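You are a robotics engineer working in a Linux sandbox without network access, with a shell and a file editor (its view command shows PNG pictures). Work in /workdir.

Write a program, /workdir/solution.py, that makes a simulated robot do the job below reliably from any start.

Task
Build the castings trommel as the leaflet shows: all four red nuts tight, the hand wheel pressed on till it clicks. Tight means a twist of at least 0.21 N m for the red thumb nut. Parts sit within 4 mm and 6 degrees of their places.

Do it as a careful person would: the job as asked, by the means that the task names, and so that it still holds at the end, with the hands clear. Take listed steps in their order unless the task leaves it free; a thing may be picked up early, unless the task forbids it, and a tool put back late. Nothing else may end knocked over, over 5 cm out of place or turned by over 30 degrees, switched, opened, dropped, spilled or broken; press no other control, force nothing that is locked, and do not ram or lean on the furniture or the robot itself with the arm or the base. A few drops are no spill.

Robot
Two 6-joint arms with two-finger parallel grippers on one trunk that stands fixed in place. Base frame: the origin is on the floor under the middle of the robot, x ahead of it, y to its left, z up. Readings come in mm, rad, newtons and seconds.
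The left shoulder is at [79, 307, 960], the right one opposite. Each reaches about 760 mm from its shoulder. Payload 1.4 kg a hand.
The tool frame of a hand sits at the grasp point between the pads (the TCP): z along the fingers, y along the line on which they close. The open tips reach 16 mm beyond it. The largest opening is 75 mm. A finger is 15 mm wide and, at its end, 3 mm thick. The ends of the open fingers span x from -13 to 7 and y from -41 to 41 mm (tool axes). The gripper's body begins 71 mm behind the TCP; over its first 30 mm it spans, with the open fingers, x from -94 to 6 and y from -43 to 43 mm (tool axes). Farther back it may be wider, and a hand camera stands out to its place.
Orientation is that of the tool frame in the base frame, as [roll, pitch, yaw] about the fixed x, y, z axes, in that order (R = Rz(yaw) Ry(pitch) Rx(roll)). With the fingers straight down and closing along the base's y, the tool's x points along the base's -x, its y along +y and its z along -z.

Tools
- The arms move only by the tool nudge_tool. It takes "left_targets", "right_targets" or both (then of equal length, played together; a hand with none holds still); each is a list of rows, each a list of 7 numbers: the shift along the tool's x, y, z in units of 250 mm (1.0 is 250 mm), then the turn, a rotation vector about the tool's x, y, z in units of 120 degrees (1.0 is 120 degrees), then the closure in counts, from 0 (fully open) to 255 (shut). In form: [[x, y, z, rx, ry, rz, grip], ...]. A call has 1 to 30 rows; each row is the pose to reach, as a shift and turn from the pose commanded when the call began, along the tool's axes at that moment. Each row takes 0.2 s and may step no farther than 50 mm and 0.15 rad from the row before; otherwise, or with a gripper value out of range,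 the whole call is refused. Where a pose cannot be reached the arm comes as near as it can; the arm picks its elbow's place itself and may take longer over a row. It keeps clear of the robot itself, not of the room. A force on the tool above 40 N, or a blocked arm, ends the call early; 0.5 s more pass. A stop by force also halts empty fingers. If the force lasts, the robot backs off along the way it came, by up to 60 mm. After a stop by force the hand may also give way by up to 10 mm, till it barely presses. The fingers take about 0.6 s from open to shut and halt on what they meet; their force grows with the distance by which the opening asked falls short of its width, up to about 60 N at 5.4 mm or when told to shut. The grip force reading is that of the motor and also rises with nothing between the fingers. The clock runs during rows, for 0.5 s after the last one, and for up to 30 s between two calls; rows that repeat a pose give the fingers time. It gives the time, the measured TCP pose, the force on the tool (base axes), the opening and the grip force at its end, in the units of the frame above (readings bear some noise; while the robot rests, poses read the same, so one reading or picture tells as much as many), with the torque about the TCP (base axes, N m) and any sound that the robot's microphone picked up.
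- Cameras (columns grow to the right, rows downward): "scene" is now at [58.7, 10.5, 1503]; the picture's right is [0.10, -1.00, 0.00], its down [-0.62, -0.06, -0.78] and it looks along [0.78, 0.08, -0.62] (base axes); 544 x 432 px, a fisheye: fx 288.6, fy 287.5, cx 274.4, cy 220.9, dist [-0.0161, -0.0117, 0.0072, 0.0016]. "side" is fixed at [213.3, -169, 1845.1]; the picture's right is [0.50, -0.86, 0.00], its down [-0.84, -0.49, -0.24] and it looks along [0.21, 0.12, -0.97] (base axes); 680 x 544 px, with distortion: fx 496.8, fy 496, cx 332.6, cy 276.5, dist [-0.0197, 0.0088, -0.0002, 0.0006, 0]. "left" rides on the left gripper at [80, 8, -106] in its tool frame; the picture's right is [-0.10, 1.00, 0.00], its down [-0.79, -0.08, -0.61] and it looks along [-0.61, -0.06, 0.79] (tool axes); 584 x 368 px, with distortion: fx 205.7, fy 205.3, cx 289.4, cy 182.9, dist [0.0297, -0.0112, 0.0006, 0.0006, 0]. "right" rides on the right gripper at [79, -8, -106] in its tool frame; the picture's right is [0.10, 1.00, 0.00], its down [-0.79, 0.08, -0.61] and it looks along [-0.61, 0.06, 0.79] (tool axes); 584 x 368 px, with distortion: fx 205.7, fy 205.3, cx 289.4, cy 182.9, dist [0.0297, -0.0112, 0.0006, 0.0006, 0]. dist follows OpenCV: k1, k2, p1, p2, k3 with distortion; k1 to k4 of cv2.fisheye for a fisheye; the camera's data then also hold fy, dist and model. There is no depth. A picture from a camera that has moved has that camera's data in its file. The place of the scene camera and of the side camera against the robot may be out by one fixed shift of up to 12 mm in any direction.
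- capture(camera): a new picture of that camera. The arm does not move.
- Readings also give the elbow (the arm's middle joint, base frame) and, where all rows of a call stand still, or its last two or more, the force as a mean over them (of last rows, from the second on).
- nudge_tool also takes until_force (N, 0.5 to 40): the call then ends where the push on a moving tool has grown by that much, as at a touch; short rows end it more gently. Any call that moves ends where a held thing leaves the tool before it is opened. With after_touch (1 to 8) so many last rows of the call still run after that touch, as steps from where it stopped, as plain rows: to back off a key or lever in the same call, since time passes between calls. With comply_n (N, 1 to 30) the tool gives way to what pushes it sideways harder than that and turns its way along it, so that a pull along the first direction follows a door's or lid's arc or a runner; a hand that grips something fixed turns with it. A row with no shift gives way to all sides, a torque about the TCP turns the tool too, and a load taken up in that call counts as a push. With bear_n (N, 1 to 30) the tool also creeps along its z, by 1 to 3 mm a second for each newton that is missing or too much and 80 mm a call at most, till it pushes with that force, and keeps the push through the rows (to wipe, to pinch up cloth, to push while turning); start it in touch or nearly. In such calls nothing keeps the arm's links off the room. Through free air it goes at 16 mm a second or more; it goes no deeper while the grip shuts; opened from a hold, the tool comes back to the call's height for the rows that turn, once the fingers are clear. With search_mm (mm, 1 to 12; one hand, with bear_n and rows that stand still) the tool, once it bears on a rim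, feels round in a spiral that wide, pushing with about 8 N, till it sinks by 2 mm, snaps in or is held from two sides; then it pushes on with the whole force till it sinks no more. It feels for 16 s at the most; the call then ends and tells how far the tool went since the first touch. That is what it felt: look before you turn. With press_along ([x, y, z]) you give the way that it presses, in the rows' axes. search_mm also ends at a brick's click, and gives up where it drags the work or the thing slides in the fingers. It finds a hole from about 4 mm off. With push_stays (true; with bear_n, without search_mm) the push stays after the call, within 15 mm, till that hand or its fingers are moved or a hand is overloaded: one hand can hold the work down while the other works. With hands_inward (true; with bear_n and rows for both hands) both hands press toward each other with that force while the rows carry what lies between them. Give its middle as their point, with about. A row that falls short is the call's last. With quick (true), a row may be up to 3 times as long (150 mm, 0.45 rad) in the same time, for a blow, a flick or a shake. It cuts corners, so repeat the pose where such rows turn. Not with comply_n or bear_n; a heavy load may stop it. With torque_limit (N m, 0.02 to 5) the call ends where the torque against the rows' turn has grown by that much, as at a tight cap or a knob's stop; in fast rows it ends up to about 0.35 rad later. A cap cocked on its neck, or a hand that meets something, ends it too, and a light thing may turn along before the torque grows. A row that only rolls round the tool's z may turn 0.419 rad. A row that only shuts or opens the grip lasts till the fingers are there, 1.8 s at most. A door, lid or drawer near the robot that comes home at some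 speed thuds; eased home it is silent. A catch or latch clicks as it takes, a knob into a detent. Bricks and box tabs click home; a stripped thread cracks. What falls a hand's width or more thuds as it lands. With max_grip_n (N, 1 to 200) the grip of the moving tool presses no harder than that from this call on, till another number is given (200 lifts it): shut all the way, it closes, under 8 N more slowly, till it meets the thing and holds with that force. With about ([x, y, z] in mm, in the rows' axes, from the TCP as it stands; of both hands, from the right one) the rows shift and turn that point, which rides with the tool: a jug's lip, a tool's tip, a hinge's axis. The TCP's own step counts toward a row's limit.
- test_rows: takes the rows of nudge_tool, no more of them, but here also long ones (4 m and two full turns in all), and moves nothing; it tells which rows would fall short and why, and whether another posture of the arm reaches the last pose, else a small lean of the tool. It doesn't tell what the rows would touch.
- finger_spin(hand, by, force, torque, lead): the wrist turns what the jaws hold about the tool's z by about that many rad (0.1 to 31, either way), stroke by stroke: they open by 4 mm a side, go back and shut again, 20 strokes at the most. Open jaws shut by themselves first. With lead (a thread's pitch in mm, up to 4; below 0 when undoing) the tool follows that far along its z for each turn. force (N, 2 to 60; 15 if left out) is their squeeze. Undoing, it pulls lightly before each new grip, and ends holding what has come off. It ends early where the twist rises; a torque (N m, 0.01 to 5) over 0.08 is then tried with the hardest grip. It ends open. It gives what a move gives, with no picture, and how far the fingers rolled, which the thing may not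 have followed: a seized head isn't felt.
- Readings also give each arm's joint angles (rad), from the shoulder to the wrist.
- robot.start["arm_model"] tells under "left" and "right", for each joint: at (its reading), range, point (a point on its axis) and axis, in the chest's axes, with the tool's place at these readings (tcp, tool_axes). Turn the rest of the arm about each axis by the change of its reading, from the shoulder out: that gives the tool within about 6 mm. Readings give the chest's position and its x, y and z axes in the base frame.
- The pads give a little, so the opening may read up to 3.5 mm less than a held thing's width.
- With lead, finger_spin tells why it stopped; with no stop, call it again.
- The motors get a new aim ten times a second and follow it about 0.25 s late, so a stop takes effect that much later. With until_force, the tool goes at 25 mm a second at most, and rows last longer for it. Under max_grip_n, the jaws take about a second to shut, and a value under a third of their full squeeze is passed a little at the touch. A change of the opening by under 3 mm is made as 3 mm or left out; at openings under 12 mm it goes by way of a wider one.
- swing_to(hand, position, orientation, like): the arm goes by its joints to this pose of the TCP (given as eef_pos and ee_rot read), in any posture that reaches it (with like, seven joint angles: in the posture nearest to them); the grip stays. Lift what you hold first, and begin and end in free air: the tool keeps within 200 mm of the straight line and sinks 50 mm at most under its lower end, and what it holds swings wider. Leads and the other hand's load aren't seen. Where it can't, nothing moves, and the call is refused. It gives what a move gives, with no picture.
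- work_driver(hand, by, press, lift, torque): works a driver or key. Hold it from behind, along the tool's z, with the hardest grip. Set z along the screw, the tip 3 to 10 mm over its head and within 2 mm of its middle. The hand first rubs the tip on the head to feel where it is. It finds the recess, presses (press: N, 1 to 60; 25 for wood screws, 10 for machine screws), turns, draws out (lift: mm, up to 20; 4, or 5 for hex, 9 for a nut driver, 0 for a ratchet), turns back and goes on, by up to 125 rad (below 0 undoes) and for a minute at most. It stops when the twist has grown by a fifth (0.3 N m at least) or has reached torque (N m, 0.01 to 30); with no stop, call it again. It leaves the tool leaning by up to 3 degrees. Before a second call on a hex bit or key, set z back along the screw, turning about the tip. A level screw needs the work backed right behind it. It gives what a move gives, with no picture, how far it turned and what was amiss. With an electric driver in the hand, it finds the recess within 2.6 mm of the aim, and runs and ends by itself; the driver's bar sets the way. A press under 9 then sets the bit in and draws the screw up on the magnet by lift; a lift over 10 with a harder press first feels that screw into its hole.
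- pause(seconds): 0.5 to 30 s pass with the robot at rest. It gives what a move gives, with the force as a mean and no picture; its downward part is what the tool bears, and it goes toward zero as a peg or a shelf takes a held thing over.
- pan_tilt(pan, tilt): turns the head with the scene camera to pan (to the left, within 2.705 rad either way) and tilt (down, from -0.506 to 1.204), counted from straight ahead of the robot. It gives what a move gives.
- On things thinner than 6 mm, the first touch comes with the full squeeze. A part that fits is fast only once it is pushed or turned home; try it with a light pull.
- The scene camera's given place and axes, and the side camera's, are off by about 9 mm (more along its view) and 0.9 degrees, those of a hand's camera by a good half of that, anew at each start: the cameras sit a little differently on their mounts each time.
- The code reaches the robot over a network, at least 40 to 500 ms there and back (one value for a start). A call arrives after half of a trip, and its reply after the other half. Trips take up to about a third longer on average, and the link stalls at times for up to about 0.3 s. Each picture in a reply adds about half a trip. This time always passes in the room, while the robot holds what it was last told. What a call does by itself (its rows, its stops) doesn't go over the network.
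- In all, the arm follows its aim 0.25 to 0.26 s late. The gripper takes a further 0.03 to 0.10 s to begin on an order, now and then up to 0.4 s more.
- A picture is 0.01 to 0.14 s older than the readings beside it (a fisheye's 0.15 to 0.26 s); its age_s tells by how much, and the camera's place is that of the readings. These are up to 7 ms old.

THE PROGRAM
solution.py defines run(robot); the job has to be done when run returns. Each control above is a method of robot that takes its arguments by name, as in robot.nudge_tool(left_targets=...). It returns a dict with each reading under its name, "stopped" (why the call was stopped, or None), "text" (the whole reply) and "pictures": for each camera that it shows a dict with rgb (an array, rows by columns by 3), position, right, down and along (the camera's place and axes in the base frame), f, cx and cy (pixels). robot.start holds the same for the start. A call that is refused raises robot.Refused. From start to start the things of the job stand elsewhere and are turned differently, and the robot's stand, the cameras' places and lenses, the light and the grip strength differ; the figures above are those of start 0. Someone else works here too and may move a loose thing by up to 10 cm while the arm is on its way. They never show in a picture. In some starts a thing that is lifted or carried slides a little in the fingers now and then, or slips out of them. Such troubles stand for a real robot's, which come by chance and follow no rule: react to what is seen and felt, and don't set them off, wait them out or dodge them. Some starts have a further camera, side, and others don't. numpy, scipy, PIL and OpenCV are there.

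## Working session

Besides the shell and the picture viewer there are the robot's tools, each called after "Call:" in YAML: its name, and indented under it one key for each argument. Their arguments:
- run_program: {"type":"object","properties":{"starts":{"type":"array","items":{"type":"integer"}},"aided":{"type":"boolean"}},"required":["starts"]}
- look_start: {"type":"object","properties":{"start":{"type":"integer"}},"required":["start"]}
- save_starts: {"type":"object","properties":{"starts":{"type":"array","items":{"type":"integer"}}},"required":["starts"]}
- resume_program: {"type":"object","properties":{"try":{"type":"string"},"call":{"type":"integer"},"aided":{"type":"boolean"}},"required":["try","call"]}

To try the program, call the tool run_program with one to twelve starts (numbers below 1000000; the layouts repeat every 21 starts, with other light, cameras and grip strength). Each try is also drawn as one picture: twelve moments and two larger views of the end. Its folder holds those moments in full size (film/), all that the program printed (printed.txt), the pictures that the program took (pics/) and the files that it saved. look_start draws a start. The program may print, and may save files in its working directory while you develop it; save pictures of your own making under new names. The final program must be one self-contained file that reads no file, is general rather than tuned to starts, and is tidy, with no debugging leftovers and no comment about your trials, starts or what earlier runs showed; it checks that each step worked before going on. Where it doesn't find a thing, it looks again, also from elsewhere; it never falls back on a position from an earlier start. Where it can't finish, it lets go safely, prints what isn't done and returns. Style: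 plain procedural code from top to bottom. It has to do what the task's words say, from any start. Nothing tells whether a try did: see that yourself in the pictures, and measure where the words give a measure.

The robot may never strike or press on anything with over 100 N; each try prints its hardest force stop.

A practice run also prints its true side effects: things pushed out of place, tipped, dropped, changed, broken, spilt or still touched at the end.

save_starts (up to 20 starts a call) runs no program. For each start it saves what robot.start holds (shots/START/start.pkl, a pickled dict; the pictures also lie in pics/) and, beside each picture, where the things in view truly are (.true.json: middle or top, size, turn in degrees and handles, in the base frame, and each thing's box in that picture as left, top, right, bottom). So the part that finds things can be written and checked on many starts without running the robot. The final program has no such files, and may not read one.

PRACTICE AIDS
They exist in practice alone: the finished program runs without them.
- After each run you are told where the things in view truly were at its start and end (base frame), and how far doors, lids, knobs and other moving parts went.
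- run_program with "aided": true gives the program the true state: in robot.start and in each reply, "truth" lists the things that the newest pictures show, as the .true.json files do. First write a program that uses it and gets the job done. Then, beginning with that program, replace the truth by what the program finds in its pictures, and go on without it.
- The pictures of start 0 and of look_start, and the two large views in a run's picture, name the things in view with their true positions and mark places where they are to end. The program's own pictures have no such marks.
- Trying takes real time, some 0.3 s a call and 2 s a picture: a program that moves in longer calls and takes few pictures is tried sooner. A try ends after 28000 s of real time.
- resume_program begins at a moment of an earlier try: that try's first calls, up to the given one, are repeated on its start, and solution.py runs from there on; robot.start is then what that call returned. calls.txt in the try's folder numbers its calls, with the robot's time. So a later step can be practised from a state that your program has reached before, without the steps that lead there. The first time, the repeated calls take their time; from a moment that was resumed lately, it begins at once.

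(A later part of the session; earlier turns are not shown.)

```bash
cd /workdir && ls -la . src tmp runs
```

```text
.:
total 68
drwxr-xr-x  8 agent agent 4096 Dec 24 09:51 .
drwxr-xr-x 22 root  root  4096 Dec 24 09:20 ..
-rw-r--r--  1 agent agent 3700 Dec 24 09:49 common.py
-rw-r--r--  1 agent agent  985 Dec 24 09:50 dev.py
-rw-r--r--  1 agent agent 3011 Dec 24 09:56 dims.json
-rw-r--r--  1 agent agent  861 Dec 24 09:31 kin.py
drwxr-xr-x  2 agent agent 4096 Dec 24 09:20 pics
-rw-r--r--  1 agent agent 5366 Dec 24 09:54 pm.py
drwxr-xr-x  6 agent agent 4096 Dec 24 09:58 runs
drwxr-xr-x 42 agent agent 4096 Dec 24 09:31 shots
-rw-r--r--  1 agent agent 7016 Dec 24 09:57 solution.py
drwxr-xr-x  2 agent agent 4096 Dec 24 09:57 src
drwxr-xr-x  3 agent agent 4096 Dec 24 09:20 start0
drwxr-xr-x  2 agent agent 4096 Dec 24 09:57 tmp

runs:
total 24
drwxr-xr-x 6 agent agent 4096 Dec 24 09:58 .
drwxr-xr-x 8 agent agent 4096 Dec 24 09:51 ..
drwxr-xr-x 4 agent agent 4096 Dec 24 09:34 003_start12
drwxr-xr-x 4 agent agent 4096 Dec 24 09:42 004_start33
drwxr-xr-x 4 agent agent 4096 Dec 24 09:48 005_start33
drwxr-xr-x 4 agent agent 4096 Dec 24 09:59 006_start33

src:
total 44
drwxr-xr-x 2 agent agent 4096 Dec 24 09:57 .
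drwxr-xr-x 8 agent agent 4096 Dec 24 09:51 ..
-rw-r--r-- 1 agent agent 7071 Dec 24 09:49 a_geom.py
-rw-r--r-- 1 agent agent 2049 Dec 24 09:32 arm0.py
-rw-r--r-- 1 agent agent 9531 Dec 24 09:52 c_see.py
-rw-r--r-- 1 agent agent 1485 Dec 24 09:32 e1.py
-rw-r--r-- 1 agent agent 1470 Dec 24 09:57 e2.py
-rw-r--r-- 1 agent agent 3497 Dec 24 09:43 ex.py

tmp:
total 4700
drwxr-xr-x 2 agent agent    4096 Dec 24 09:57 .
drwxr-xr-x 8 agent agent    4096 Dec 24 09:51 ..
-rw-r--r-- 1 agent agent 1144312 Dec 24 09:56 a.png
-rw-r--r-- 1 agent agent    2163 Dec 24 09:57 armfit.py
-rw-r--r-- 1 agent agent 3345292 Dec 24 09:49 b.png
-rw-r--r-- 1 agent agent   11008 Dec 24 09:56 ba.pkl
-rw-r--r-- 1 agent agent    3685 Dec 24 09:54 ba.py
-rw-r--r-- 1 agent agent  262539 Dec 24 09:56 cal33.pkl
-rw-r--r-- 1 agent agent    2264 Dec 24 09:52 ff.py
-rw-r--r-- 1 agent agent    2143 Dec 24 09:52 fs.py
-rw-r--r-- 1 agent agent     457 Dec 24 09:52 mount33.pkl
-rw-r--r-- 1 agent agent     694 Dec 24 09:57 t.py
-rw-r--r-- 1 agent agent    8122 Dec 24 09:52 vt.pkl
```

```bash
cd /workdir && cat src/a_geom.py src/c_see.py
```

```text
"""Builds the castings trommel in the order of its leaflet.

Every part has a small solid model.  The models are matched to the edges in the pictures, which gives the
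places of the parts and the errors of the arms.  Lengths are in mm, poses are 4 x 4 matrices.
"""
import cv2
import numpy as np
from scipy.spatial import cKDTree
from scipy.spatial.transform import Rotation

PI = np.pi
DEG = PI / 180
X, Y, Z = np.eye(3)


# ---------------------------------------------------------------- poses

def rotv(v):
    return cv2.Rodrigues(np.asarray(v, float).reshape(3, 1))[0]


def logr(R):
    return Rotation.from_matrix(R[:3, :3]).as_rotvec()


def pose(R=np.eye(3), p=(0, 0, 0)):
    T = np.eye(4)
    T[:3, :3], T[:3, 3] = R[:3, :3], p
    return T


def at(x=0.0, y=0.0, z=0.0):
    return np.array([[1, 0, 0, x], [0, 1, 0, y], [0, 0, 1, z], [0, 0, 0, 1.0]])


def rx(a):
    c, s = np.cos(a), np.sin(a)
    return np.array([[1, 0, 0, 0], [0, c, -s, 0], [0, s, c, 0], [0, 0, 0, 1]])


def ry(a):
    c, s = np.cos(a), np.sin(a)
    return np.array([[c, 0, s, 0], [0, 1, 0, 0], [-s, 0, c, 0], [0, 0, 0, 1]])


def rz(a):
    c, s = np.cos(a), np.sin(a)
    return np.array([[c, -s, 0, 0], [s, c, 0, 0], [0, 0, 1, 0], [0, 0, 0, 1]])


def inv(T):
    return pose(T[:3, :3].T, -T[:3, :3].T @ T[:3, 3])


def apply(T, points):
    return np.asarray(points, float) @ T[:3, :3].T + T[:3, 3]


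def norm(v):
    return np.linalg.norm(v, axis=-1)


def unit(v):
    v = np.asarray(v, float)
    return v / (norm(v)[..., None] + 1e-12)


def angle(a, b):
    return np.arccos(np.clip(unit(a) @ unit(b), -1, 1))


def wrap(a, period=2 * PI):
    return (a + period / 2) % period - period / 2


def yaw_of(T):
    return np.arctan2(T[1, 0], T[0, 0])


def twist(d, centre):
    """The motion that shifts by d[:3] and turns by d[3:] about the centre."""
    R = rotv(d[3:])
    return pose(R, centre - R @ centre + d[:3])


def twist_of(M, centre):
    return np.r_[apply(M, centre) - centre, logr(M)]


def recentre(old, new):
    """The matrix that takes a small twist about one point to the same twist about another."""
    A = np.eye(6)
    A[:3, 3:] = np.cross(np.eye(3), np.asarray(old) - new)
    return A


def between(A, B, s):
    return twist(s * twist_of(B @ inv(A), A[:3, 3]), A[:3, 3]) @ A


def spread(*sigmas):
    """A covariance from three lengths and three angles in degrees."""
    return np.diag((np.array(sigmas, float) * [1, 1, 1, DEG, DEG, DEG]) ** 2)


def turned(C, T):
    A = np.kron(np.eye(2), T[:3, :3])
    return A @ C @ A.T


# ---------------------------------------------------------------- solids

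def loft(low, high):
    """The convex solid between two polygons: its face planes and its edges with their two face normals."""
    low, high = np.array(low, float), np.array(high, float)
    middle = (low.mean(0) + high.mean(0)) / 2
    low2, high2 = np.roll(low, -1, 0), np.roll(high, -1, 0)
    normals = unit(np.r_[np.cross(high2 - low, high - low2), [np.cross(low, low2).sum(0), np.cross(high, high2).sum(0)]])
    anchors = np.r_[low, [low[0], high[0]]]
    normals *= np.sign(((anchors - middle) * normals).sum(1))[:, None]
    sides = normals[:-2]
    edges = np.r_[np.stack([low, low2, sides, 0 * sides + normals[-2]], 1),
                  np.stack([high, high2, sides, 0 * sides + normals[-1]], 1),
                  np.stack([low, high, sides, np.roll(sides, 1, 0)], 1)]
    return np.c_[normals, (normals * anchors).sum(1)], edges


def prism(outline, z0, z1, T=np.eye(4), top=None):
    top = outline if top is None else top
    return loft(apply(T, [(x, y, z0) for x, y in outline]), apply(T, [(x, y, z1) for x, y in top]))


def box(x0, x1, y0, y1, z0, z1, T=np.eye(4)):
    return prism([(x0, y0), (x1, y0), (x1, y1), (x0, y1)], z0, z1, T)


def circle(r, n):
    return [(r * np.cos(a), r * np.sin(a)) for a in np.arange(n) * 2 * PI / n]


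def rod(r, z0, z1, T=np.eye(4)):
    return prism(circle(r, 16 if r < 7 else 28 if r < 35 else 64), z0, z1, T)


def inside(shape, points):
    within = np.maximum.reduceat(points @ shape['planes'][:, :3].T - shape['planes'][:, 3], shape['first'], 1) < 0
    return (within[:, 0::2] & ~within[:, 1::2]).any(1)


def make_shape(pieces, step=2.5):
    """A shape from pieces (paint, solid) or (paint, solid, hollow), with points along its edges."""
    nothing = (np.array([[0, 0, 1, -1e4], [0, 0, -1, -1e4]]), np.zeros((0, 4, 3)))
    solids = [s for piece in pieces for s in (piece[1], piece[2] if len(piece) > 2 else nothing)]
    shape = dict(planes=np.concatenate([s[0] for s in solids]), paint=np.array([PAINTS[p[0]] for p in pieces]),
                 first=np.cumsum([0] + [len(s[0]) for s in solids[:-1]]))
    edges = np.concatenate([s[1] for s in solids])
    sharp = (edges[:, 2] * edges[:, 3]).sum(1) < 0.68
    keep = sharp | np.concatenate([np.full(len(s[1]), k % 2 == 0) for k, s in enumerate(solids)])
    edges, sharp = edges[keep], sharp[keep]
    counts = np.ceil(norm(edges[:, 1] - edges[:, 0]) / step - 0.03).astype(int).clip(1)
    index = np.repeat(np.arange(len(edges)), counts)
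    share = np.concatenate([(np.arange(n) + 0.5) / n for n in counts])[:, None]
    a, b, n1, n2 = edges[index].transpose(1, 0, 2)
    points, along = a + share * (b - a), unit(b - a)
    filled = sum(inside(shape, points + 0.4 * (np.cos(t) * n1 + np.sin(t) * np.cross(along, n1))).astype(int)
                 for t in (np.arange(12) + 0.5) * PI / 6)
    real = np.where(sharp[index], filled % 6 != 0, filled <= 6)
    shape.update(points=points[real], along=along[real], n1=n1[real], n2=n2[real], sharp=sharp[index][real])
    shape['centre'] = (points.min(0) + points.max(0)) / 2
    shape['radius'] = norm(points - shape['centre']).max() + step
    return shape


def cast(things, origin, rays):
    """For each ray the distance to the first thing that it meets, that thing's number and its paint."""
    depth, owner, paint = np.full(len(rays), 1e5), np.full(len(rays), -1), np.full((len(rays), 3), np.nan)
    for k, thing in enumerate(things):
        shape, T = thing['shape'], thing['T']
        to = apply(T, shape['centre']) - origin
        near = np.flatnonzero(to @ to - np.maximum(rays @ to, 0) ** 2 < shape['radius'] ** 2)
        if not len(near):
            continue
        normals = shape['planes'][:, :3]
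        slope = (rays[near] @ T[:3, :3] @ normals.T + 1e-12).astype(np.float32)
        t = (shape['planes'][:, 3] - normals @ apply(inv(T), origin)).astype(np.float32) / slope
        enter = np.maximum.reduceat(np.where(slope < 0, t, -1e6), shape['first'], 1)
        leave = np.minimum.reduceat(np.where(slope > 0, t, 1e6), shape['first'], 1)
        hit = enter[:, 0::2]
        hit = np.where((enter[:, 1::2] < hit + 0.01) & (hit < leave[:, 1::2]), leave[:, 1::2] + 0.01, hit)
        hit = np.where((hit < leave[:, 0::2]) & (hit > 0), hit, 1e6)
        first = hit.min(1) < depth[near]
        near = near[first]
        depth[near], owner[near], paint[near] = hit.min(1)[first], k, shape['paint'][hit.argmin(1)[first]]
    return depth, owner, paint


# ---------------------------------------------------------------- matching models to a picture

def make_view(picture, name):
    rgb = picture['rgb'].astype(np.float32)
    U, _, Vt = np.linalg.svd(np.array([picture['right'], picture['down'], picture['along']]).T)
    given = pose(U @ Vt, picture['position'])
    return dict(name=name, rgb=cv2.GaussianBlur(rgb, (0, 0), 0.55), given=given, T=given, slopes={},
                focal=np.array([picture['f'], picture.get('fy', picture['f'])]), middle=np.array([picture['cx'], picture['cy']]),
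                dist=np.array(picture.get('dist', np.zeros(5)), float), fisheye=picture.get('model') == 'fisheye')


def pixels(view, points):
    q, k = (np.asarray(points) - view['T'][:3, 3]) @ view['T'][:3, :3], view['dist']
    if view['fisheye']:
        r = norm(q[..., :2]) + 1e-9
        t = np.arctan2(r, q[..., 2])
        xy = q[..., :2] * (t * (1 + t ** 2 * (k[0] + t ** 2 * (k[1] + t ** 2 * (k[2] + t ** 2 * k[3])))) / r)[..., None]
    else:
        a, b = np.moveaxis(q[..., :2] / np.maximum(q[..., 2:], 0.1), -1, 0)
        r2 = np.minimum(a * a + b * b, 3.5)
        s = 1 + r2 * (k[0] + r2 * (k[1] + r2 * k[4])) + np.clip(2 * k[2] * b + 2 * k[3] * a, -0.1, 0.1)
        xy = np.stack([a * s + k[3] * r2, b * s + k[2] * r2], -1)
    return xy * view['focal'] + view['middle']


def in_picture(view, uv, border=4):
    return ((uv > border) & (uv < np.array(view['rgb'].shape[1::-1]) - 1 - border)).all(-1)


def sample(image, uv):
    uv = uv.astype(np.float32)
    return cv2.remap(image, uv[..., 0], uv[..., 1], cv2.INTER_LINEAR, borderMode=cv2.BORDER_REPLICATE)


def tones(rgb):
    """Log brightness, log red over green and log green over blue: a colour cast only shifts these."""
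    return np.log(rgb + 10) @ np.array([[1 / 3, 1, 0], [1 / 3, -1, 1], [1 / 3, 0, -1]], np.float32)


def outline(view, thing, scene, most=400):
    """The thing's edge points that show in the view, their normals there and the step in colour due at each."""
    shape, T, eye = thing['shape'], thing['T'], view['T'][:3, 3]
    to_eye = apply(inv(T), eye) - shape['points']
    front1, front2 = (to_eye * shape['n1']).sum(1) > 0, (to_eye * shape['n2']).sum(1) > 0
    index = np.flatnonzero(shape['sharp'] | (front1 != front2))
    index = index[in_picture(view, pixels(view, apply(T, shape['points'][index])))]
    index = np.sort(np.random.default_rng(0).permutation(index)[:2 * most])
    points, along = apply(T, shape['points'][index]), shape['along'][index] @ T[:3, :3].T
    distance, rays = norm(points - eye), unit(points - eye)
    across = np.cross(rays, along)
    length = norm(across)
    shown = (cast(scene, eye, rays)[0] > distance - 0.8) & (length > 0.2)
    index, points, along, distance, rays, across = (a[shown] for a in (index, points, along, distance, rays, unit(across)))
    uv = pixels(view, points)
    tangent = pixels(view, points + 0.1 * along) - uv
    normal = unit(tangent)[:, ::-1] * [1, -1]
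    normal *= np.sign((normal * (pixels(view, points + 0.1 * across) - uv)).sum(1))[:, None]
    side = 1.3 * across / view['focal'][0]
    _, owner, paint = cast(scene, eye, np.r_[rays + side, rays - side])
    step = np.nan_to_num(paint[:len(uv)] - paint[len(uv):])
    step[:, 0] = np.sign(step[:, 0]) * np.clip(np.abs(step[:, 0]) - 0.55, 0, 0.6) * (norm(step[:, 1:]) < 0.6)
    step[norm(step) < 0.17] = 0
    masked = np.array([bool(t.get('mask')) and t is not thing for t in scene] + [False])[owner].reshape(2, -1).any(0)
    if thing.get('rim'):
        masked |= ~step.any(1) | (shape['points'][index, 2] < thing['rim'])
    weight = np.clip(10 * norm(tangent), 0.1, 1) * np.where(step.any(1), 1, 0.6)
    found = dict(index=index, points=points, uv=uv, normal=normal, step=step, weight=weight)
    return {key: value[~masked] for key, value in found.items()}


def edge_worth(seen, step):
    """From 0 to 1, how well a step in tones that is seen matches the step that is due."""
    size = np.sqrt(seen[..., 0] ** 2 + 1.5 * (seen[..., 1] ** 2 + seen[..., 2] ** 2))
    due = (step * step).sum(-1)
    match = np.clip(2.2 * (seen * step).sum(-1) / (due + 1e-6), 0, 1)
    return size ** 2 / (size ** 2 + 0.07 ** 2) * np.where(due > 0, 0.15 + 0.85 * match, 0.8)


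def shifts(view, points, centre):
    """How each point moves in the picture with a small twist of its thing."""
    slope = np.stack([pixels(view, points + 0.05 * e) - pixels(view, points - 0.05 * e) for e in np.eye(3)], -1) * 10
    return np.concatenate([slope, np.cross((points - centre)[:, None], slope)], -1)


def coarse_worth(view, uv, normal, step, blur):
    if blur not in view['slopes']:
        image = cv2.GaussianBlur(tones(view['rgb']), (0, 0), blur)
        view['slopes'][blur] = [cv2.Sobel(image, -1, a, 1 - a) * (blur + 0.5) / 4 for a in (1, 0)]
    du, dv = (sample(image, uv) for image in view['slopes'][blur])
    normal = normal.astype(np.float32)
    return edge_worth(du * normal[..., :1] + dv * normal[..., 1:], 1.4 * step.astype(np.float32))


def guesses(view, edge, centre, C, count):
    """Likely twists within the covariance C, by trying many and narrowing in on the best few."""
    rng = np.random.default_rng(0)
    some = rng.choice(len(edge['uv']), min(len(edge['uv']), 160), replace=False, p=edge['weight'] / edge['weight'].sum())
    points, normal, step = edge['points'][some], edge['normal'][some], edge['step'][some]
    J, root = shifts(view, points, centre), np.linalg.cholesky(C + 1e-12 * np.eye(6))
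    moves = J.reshape(-1, 6) @ root / np.sqrt(len(some))
    gain, axes = np.linalg.eigh(moves.T @ moves)
    reach = np.sqrt(gain.sum())
    if reach < 2.0:
        return [np.zeros(6)]
    tries = rng.normal(size=(int(np.clip(120 * reach, 300, 2000)), 6)) * 1.2
    for blur in (4.0, 2.5, 1.5, 1.0)[0 if reach > 14 else 1 if reach > 6 else 2:]:
        d = tries @ root.T
        moved = (points - centre) @ Rotation.from_rotvec(d[:, 3:]).as_matrix().transpose(0, 2, 1) + (centre + d[:, :3])[:, None]
        score = coarse_worth(view, pixels(view, moved), normal, step, blur).mean(1) - 0.003 * (tries ** 2).sum(1)
        best = []
        for _ in range(count + 3):
            best.append(tries[score.argmax()])
            score[((tries - best[-1]) @ axes) ** 2 @ gain < (1.5 * blur) ** 2] -= 1
        around = rng.normal(size=(70, 1, 6)) / np.sqrt(2 + gain / (0.5 * blur) ** 2) @ axes.T
        tries = np.r_[best, (around + best).reshape(-1, 6)]
    return list(np.array(best[:count]) @ root.T)


def edge_offsets(view, edge, reach):
    """Along each normal: the places of the picture's edges, and their worth."""
    s = np.arange(-reach - 1, reach + 1.1, 0.5)
    line = edge['uv'][:, None] + s[:, None] * edge['normal'][:, None]
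    beside = edge['normal'][:, None, ::-1] * [1, -1]
    rgb = sum(sample(view['rgb'], line + k * beside) for k in (-1, 0, 1)) / 3
    tone, plain = tones(rgb), (rgb / 16) ** 1.6
    worth = edge_worth(tone[:, 6:] - tone[:, :-6], edge['step'][:, None])
    size = norm(plain[:, 3:-1] - plain[:, 1:-3])
    before, here, after = size[:, :-2], size[:, 1:-1], size[:, 2:]
    peak = (here >= before) & (here > after)
    return s[3:-3] + np.clip(0.25 * (after - before) / (2 * here - before - after + 1e-6), -0.3, 0.3), worth * peak


def settle(view, group, scene, centre, C, d, most):
    """Moves the group from the twist d onto the nearest edges."""
    prior = np.linalg.inv(C + 1e-12 * np.eye(6))
    rest = [t for t in scene if not any(t is g for g in group)]
    for widths in ((2.2, 1.7, 1.3, 1.0), (1.1, 0.8, 0.6, 0.6, 0.6)):
        M = twist(d, centre)
        moved = [dict(t, T=M @ t['T']) for t in group]
        edge = joined([outline(view, t, rest + moved, most) for t in moved])
        if len(edge['uv']) < 8:
            return dict(d=d, centre=centre, info=np.zeros((6, 6)), pull=np.zeros(6), score=0.0, count=0.0, edge=None)
        J = (shifts(view, edge['points'], centre + d[:3]) * edge['normal'][..., None]).sum(1)
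        places, worth = edge_offsets(view, edge, 3 * widths[0] // 1 + 1)
        d0 = d
        for width in widths:
            miss = places - (J @ (d - d0))[:, None]
            w = worth * np.exp(-0.5 * (miss / width) ** 2)
            total = w.sum(1)
            miss = (w * miss).sum(1) / (total + 1e-9)
            weight = edge['weight'] * total / (total + 0.25) * np.minimum(1, 120 / edge['weight'].sum()) / max(width, 0.8) ** 2
            info = J.T @ (J * weight[:, None])
            pull = J.T @ (weight * miss) + info @ d
            d = np.linalg.solve(info + prior, pull)
    edge.update(miss=miss, fit=w.max(1), used=weight, J=J)
    return dict(d=d, centre=centre, info=info, pull=pull, edge=edge, count=edge['weight'].sum(),
                score=edge['fit'] @ edge['weight'] / (edge['weight'].sum() + 3))


def joined(edges):
    return dict({key: np.concatenate([e[key] for e in edges]) for key in edges[0]},
                member=np.concatenate([np.full(len(e['uv']), k) for k, e in enumerate(edges)]))


def match(view, group, scene, centre, C, count=3, most=400):
    """The twist about the centre, within the covariance C, that lays a rigid group of things best on the picture."""
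    edge = joined([outline(view, t, scene, most) for t in group])
    starts = guesses(view, edge, centre, C, count) if len(edge['uv']) >= 8 else [np.zeros(6)]
    fits = [settle(view, group, scene, centre, C, d, most) for d in starts]
    return max(fits, key=lambda f: f['score'] - 0.002 * f['d'] @ np.linalg.solve(C + 1e-12 * np.eye(6), f['d']))
```

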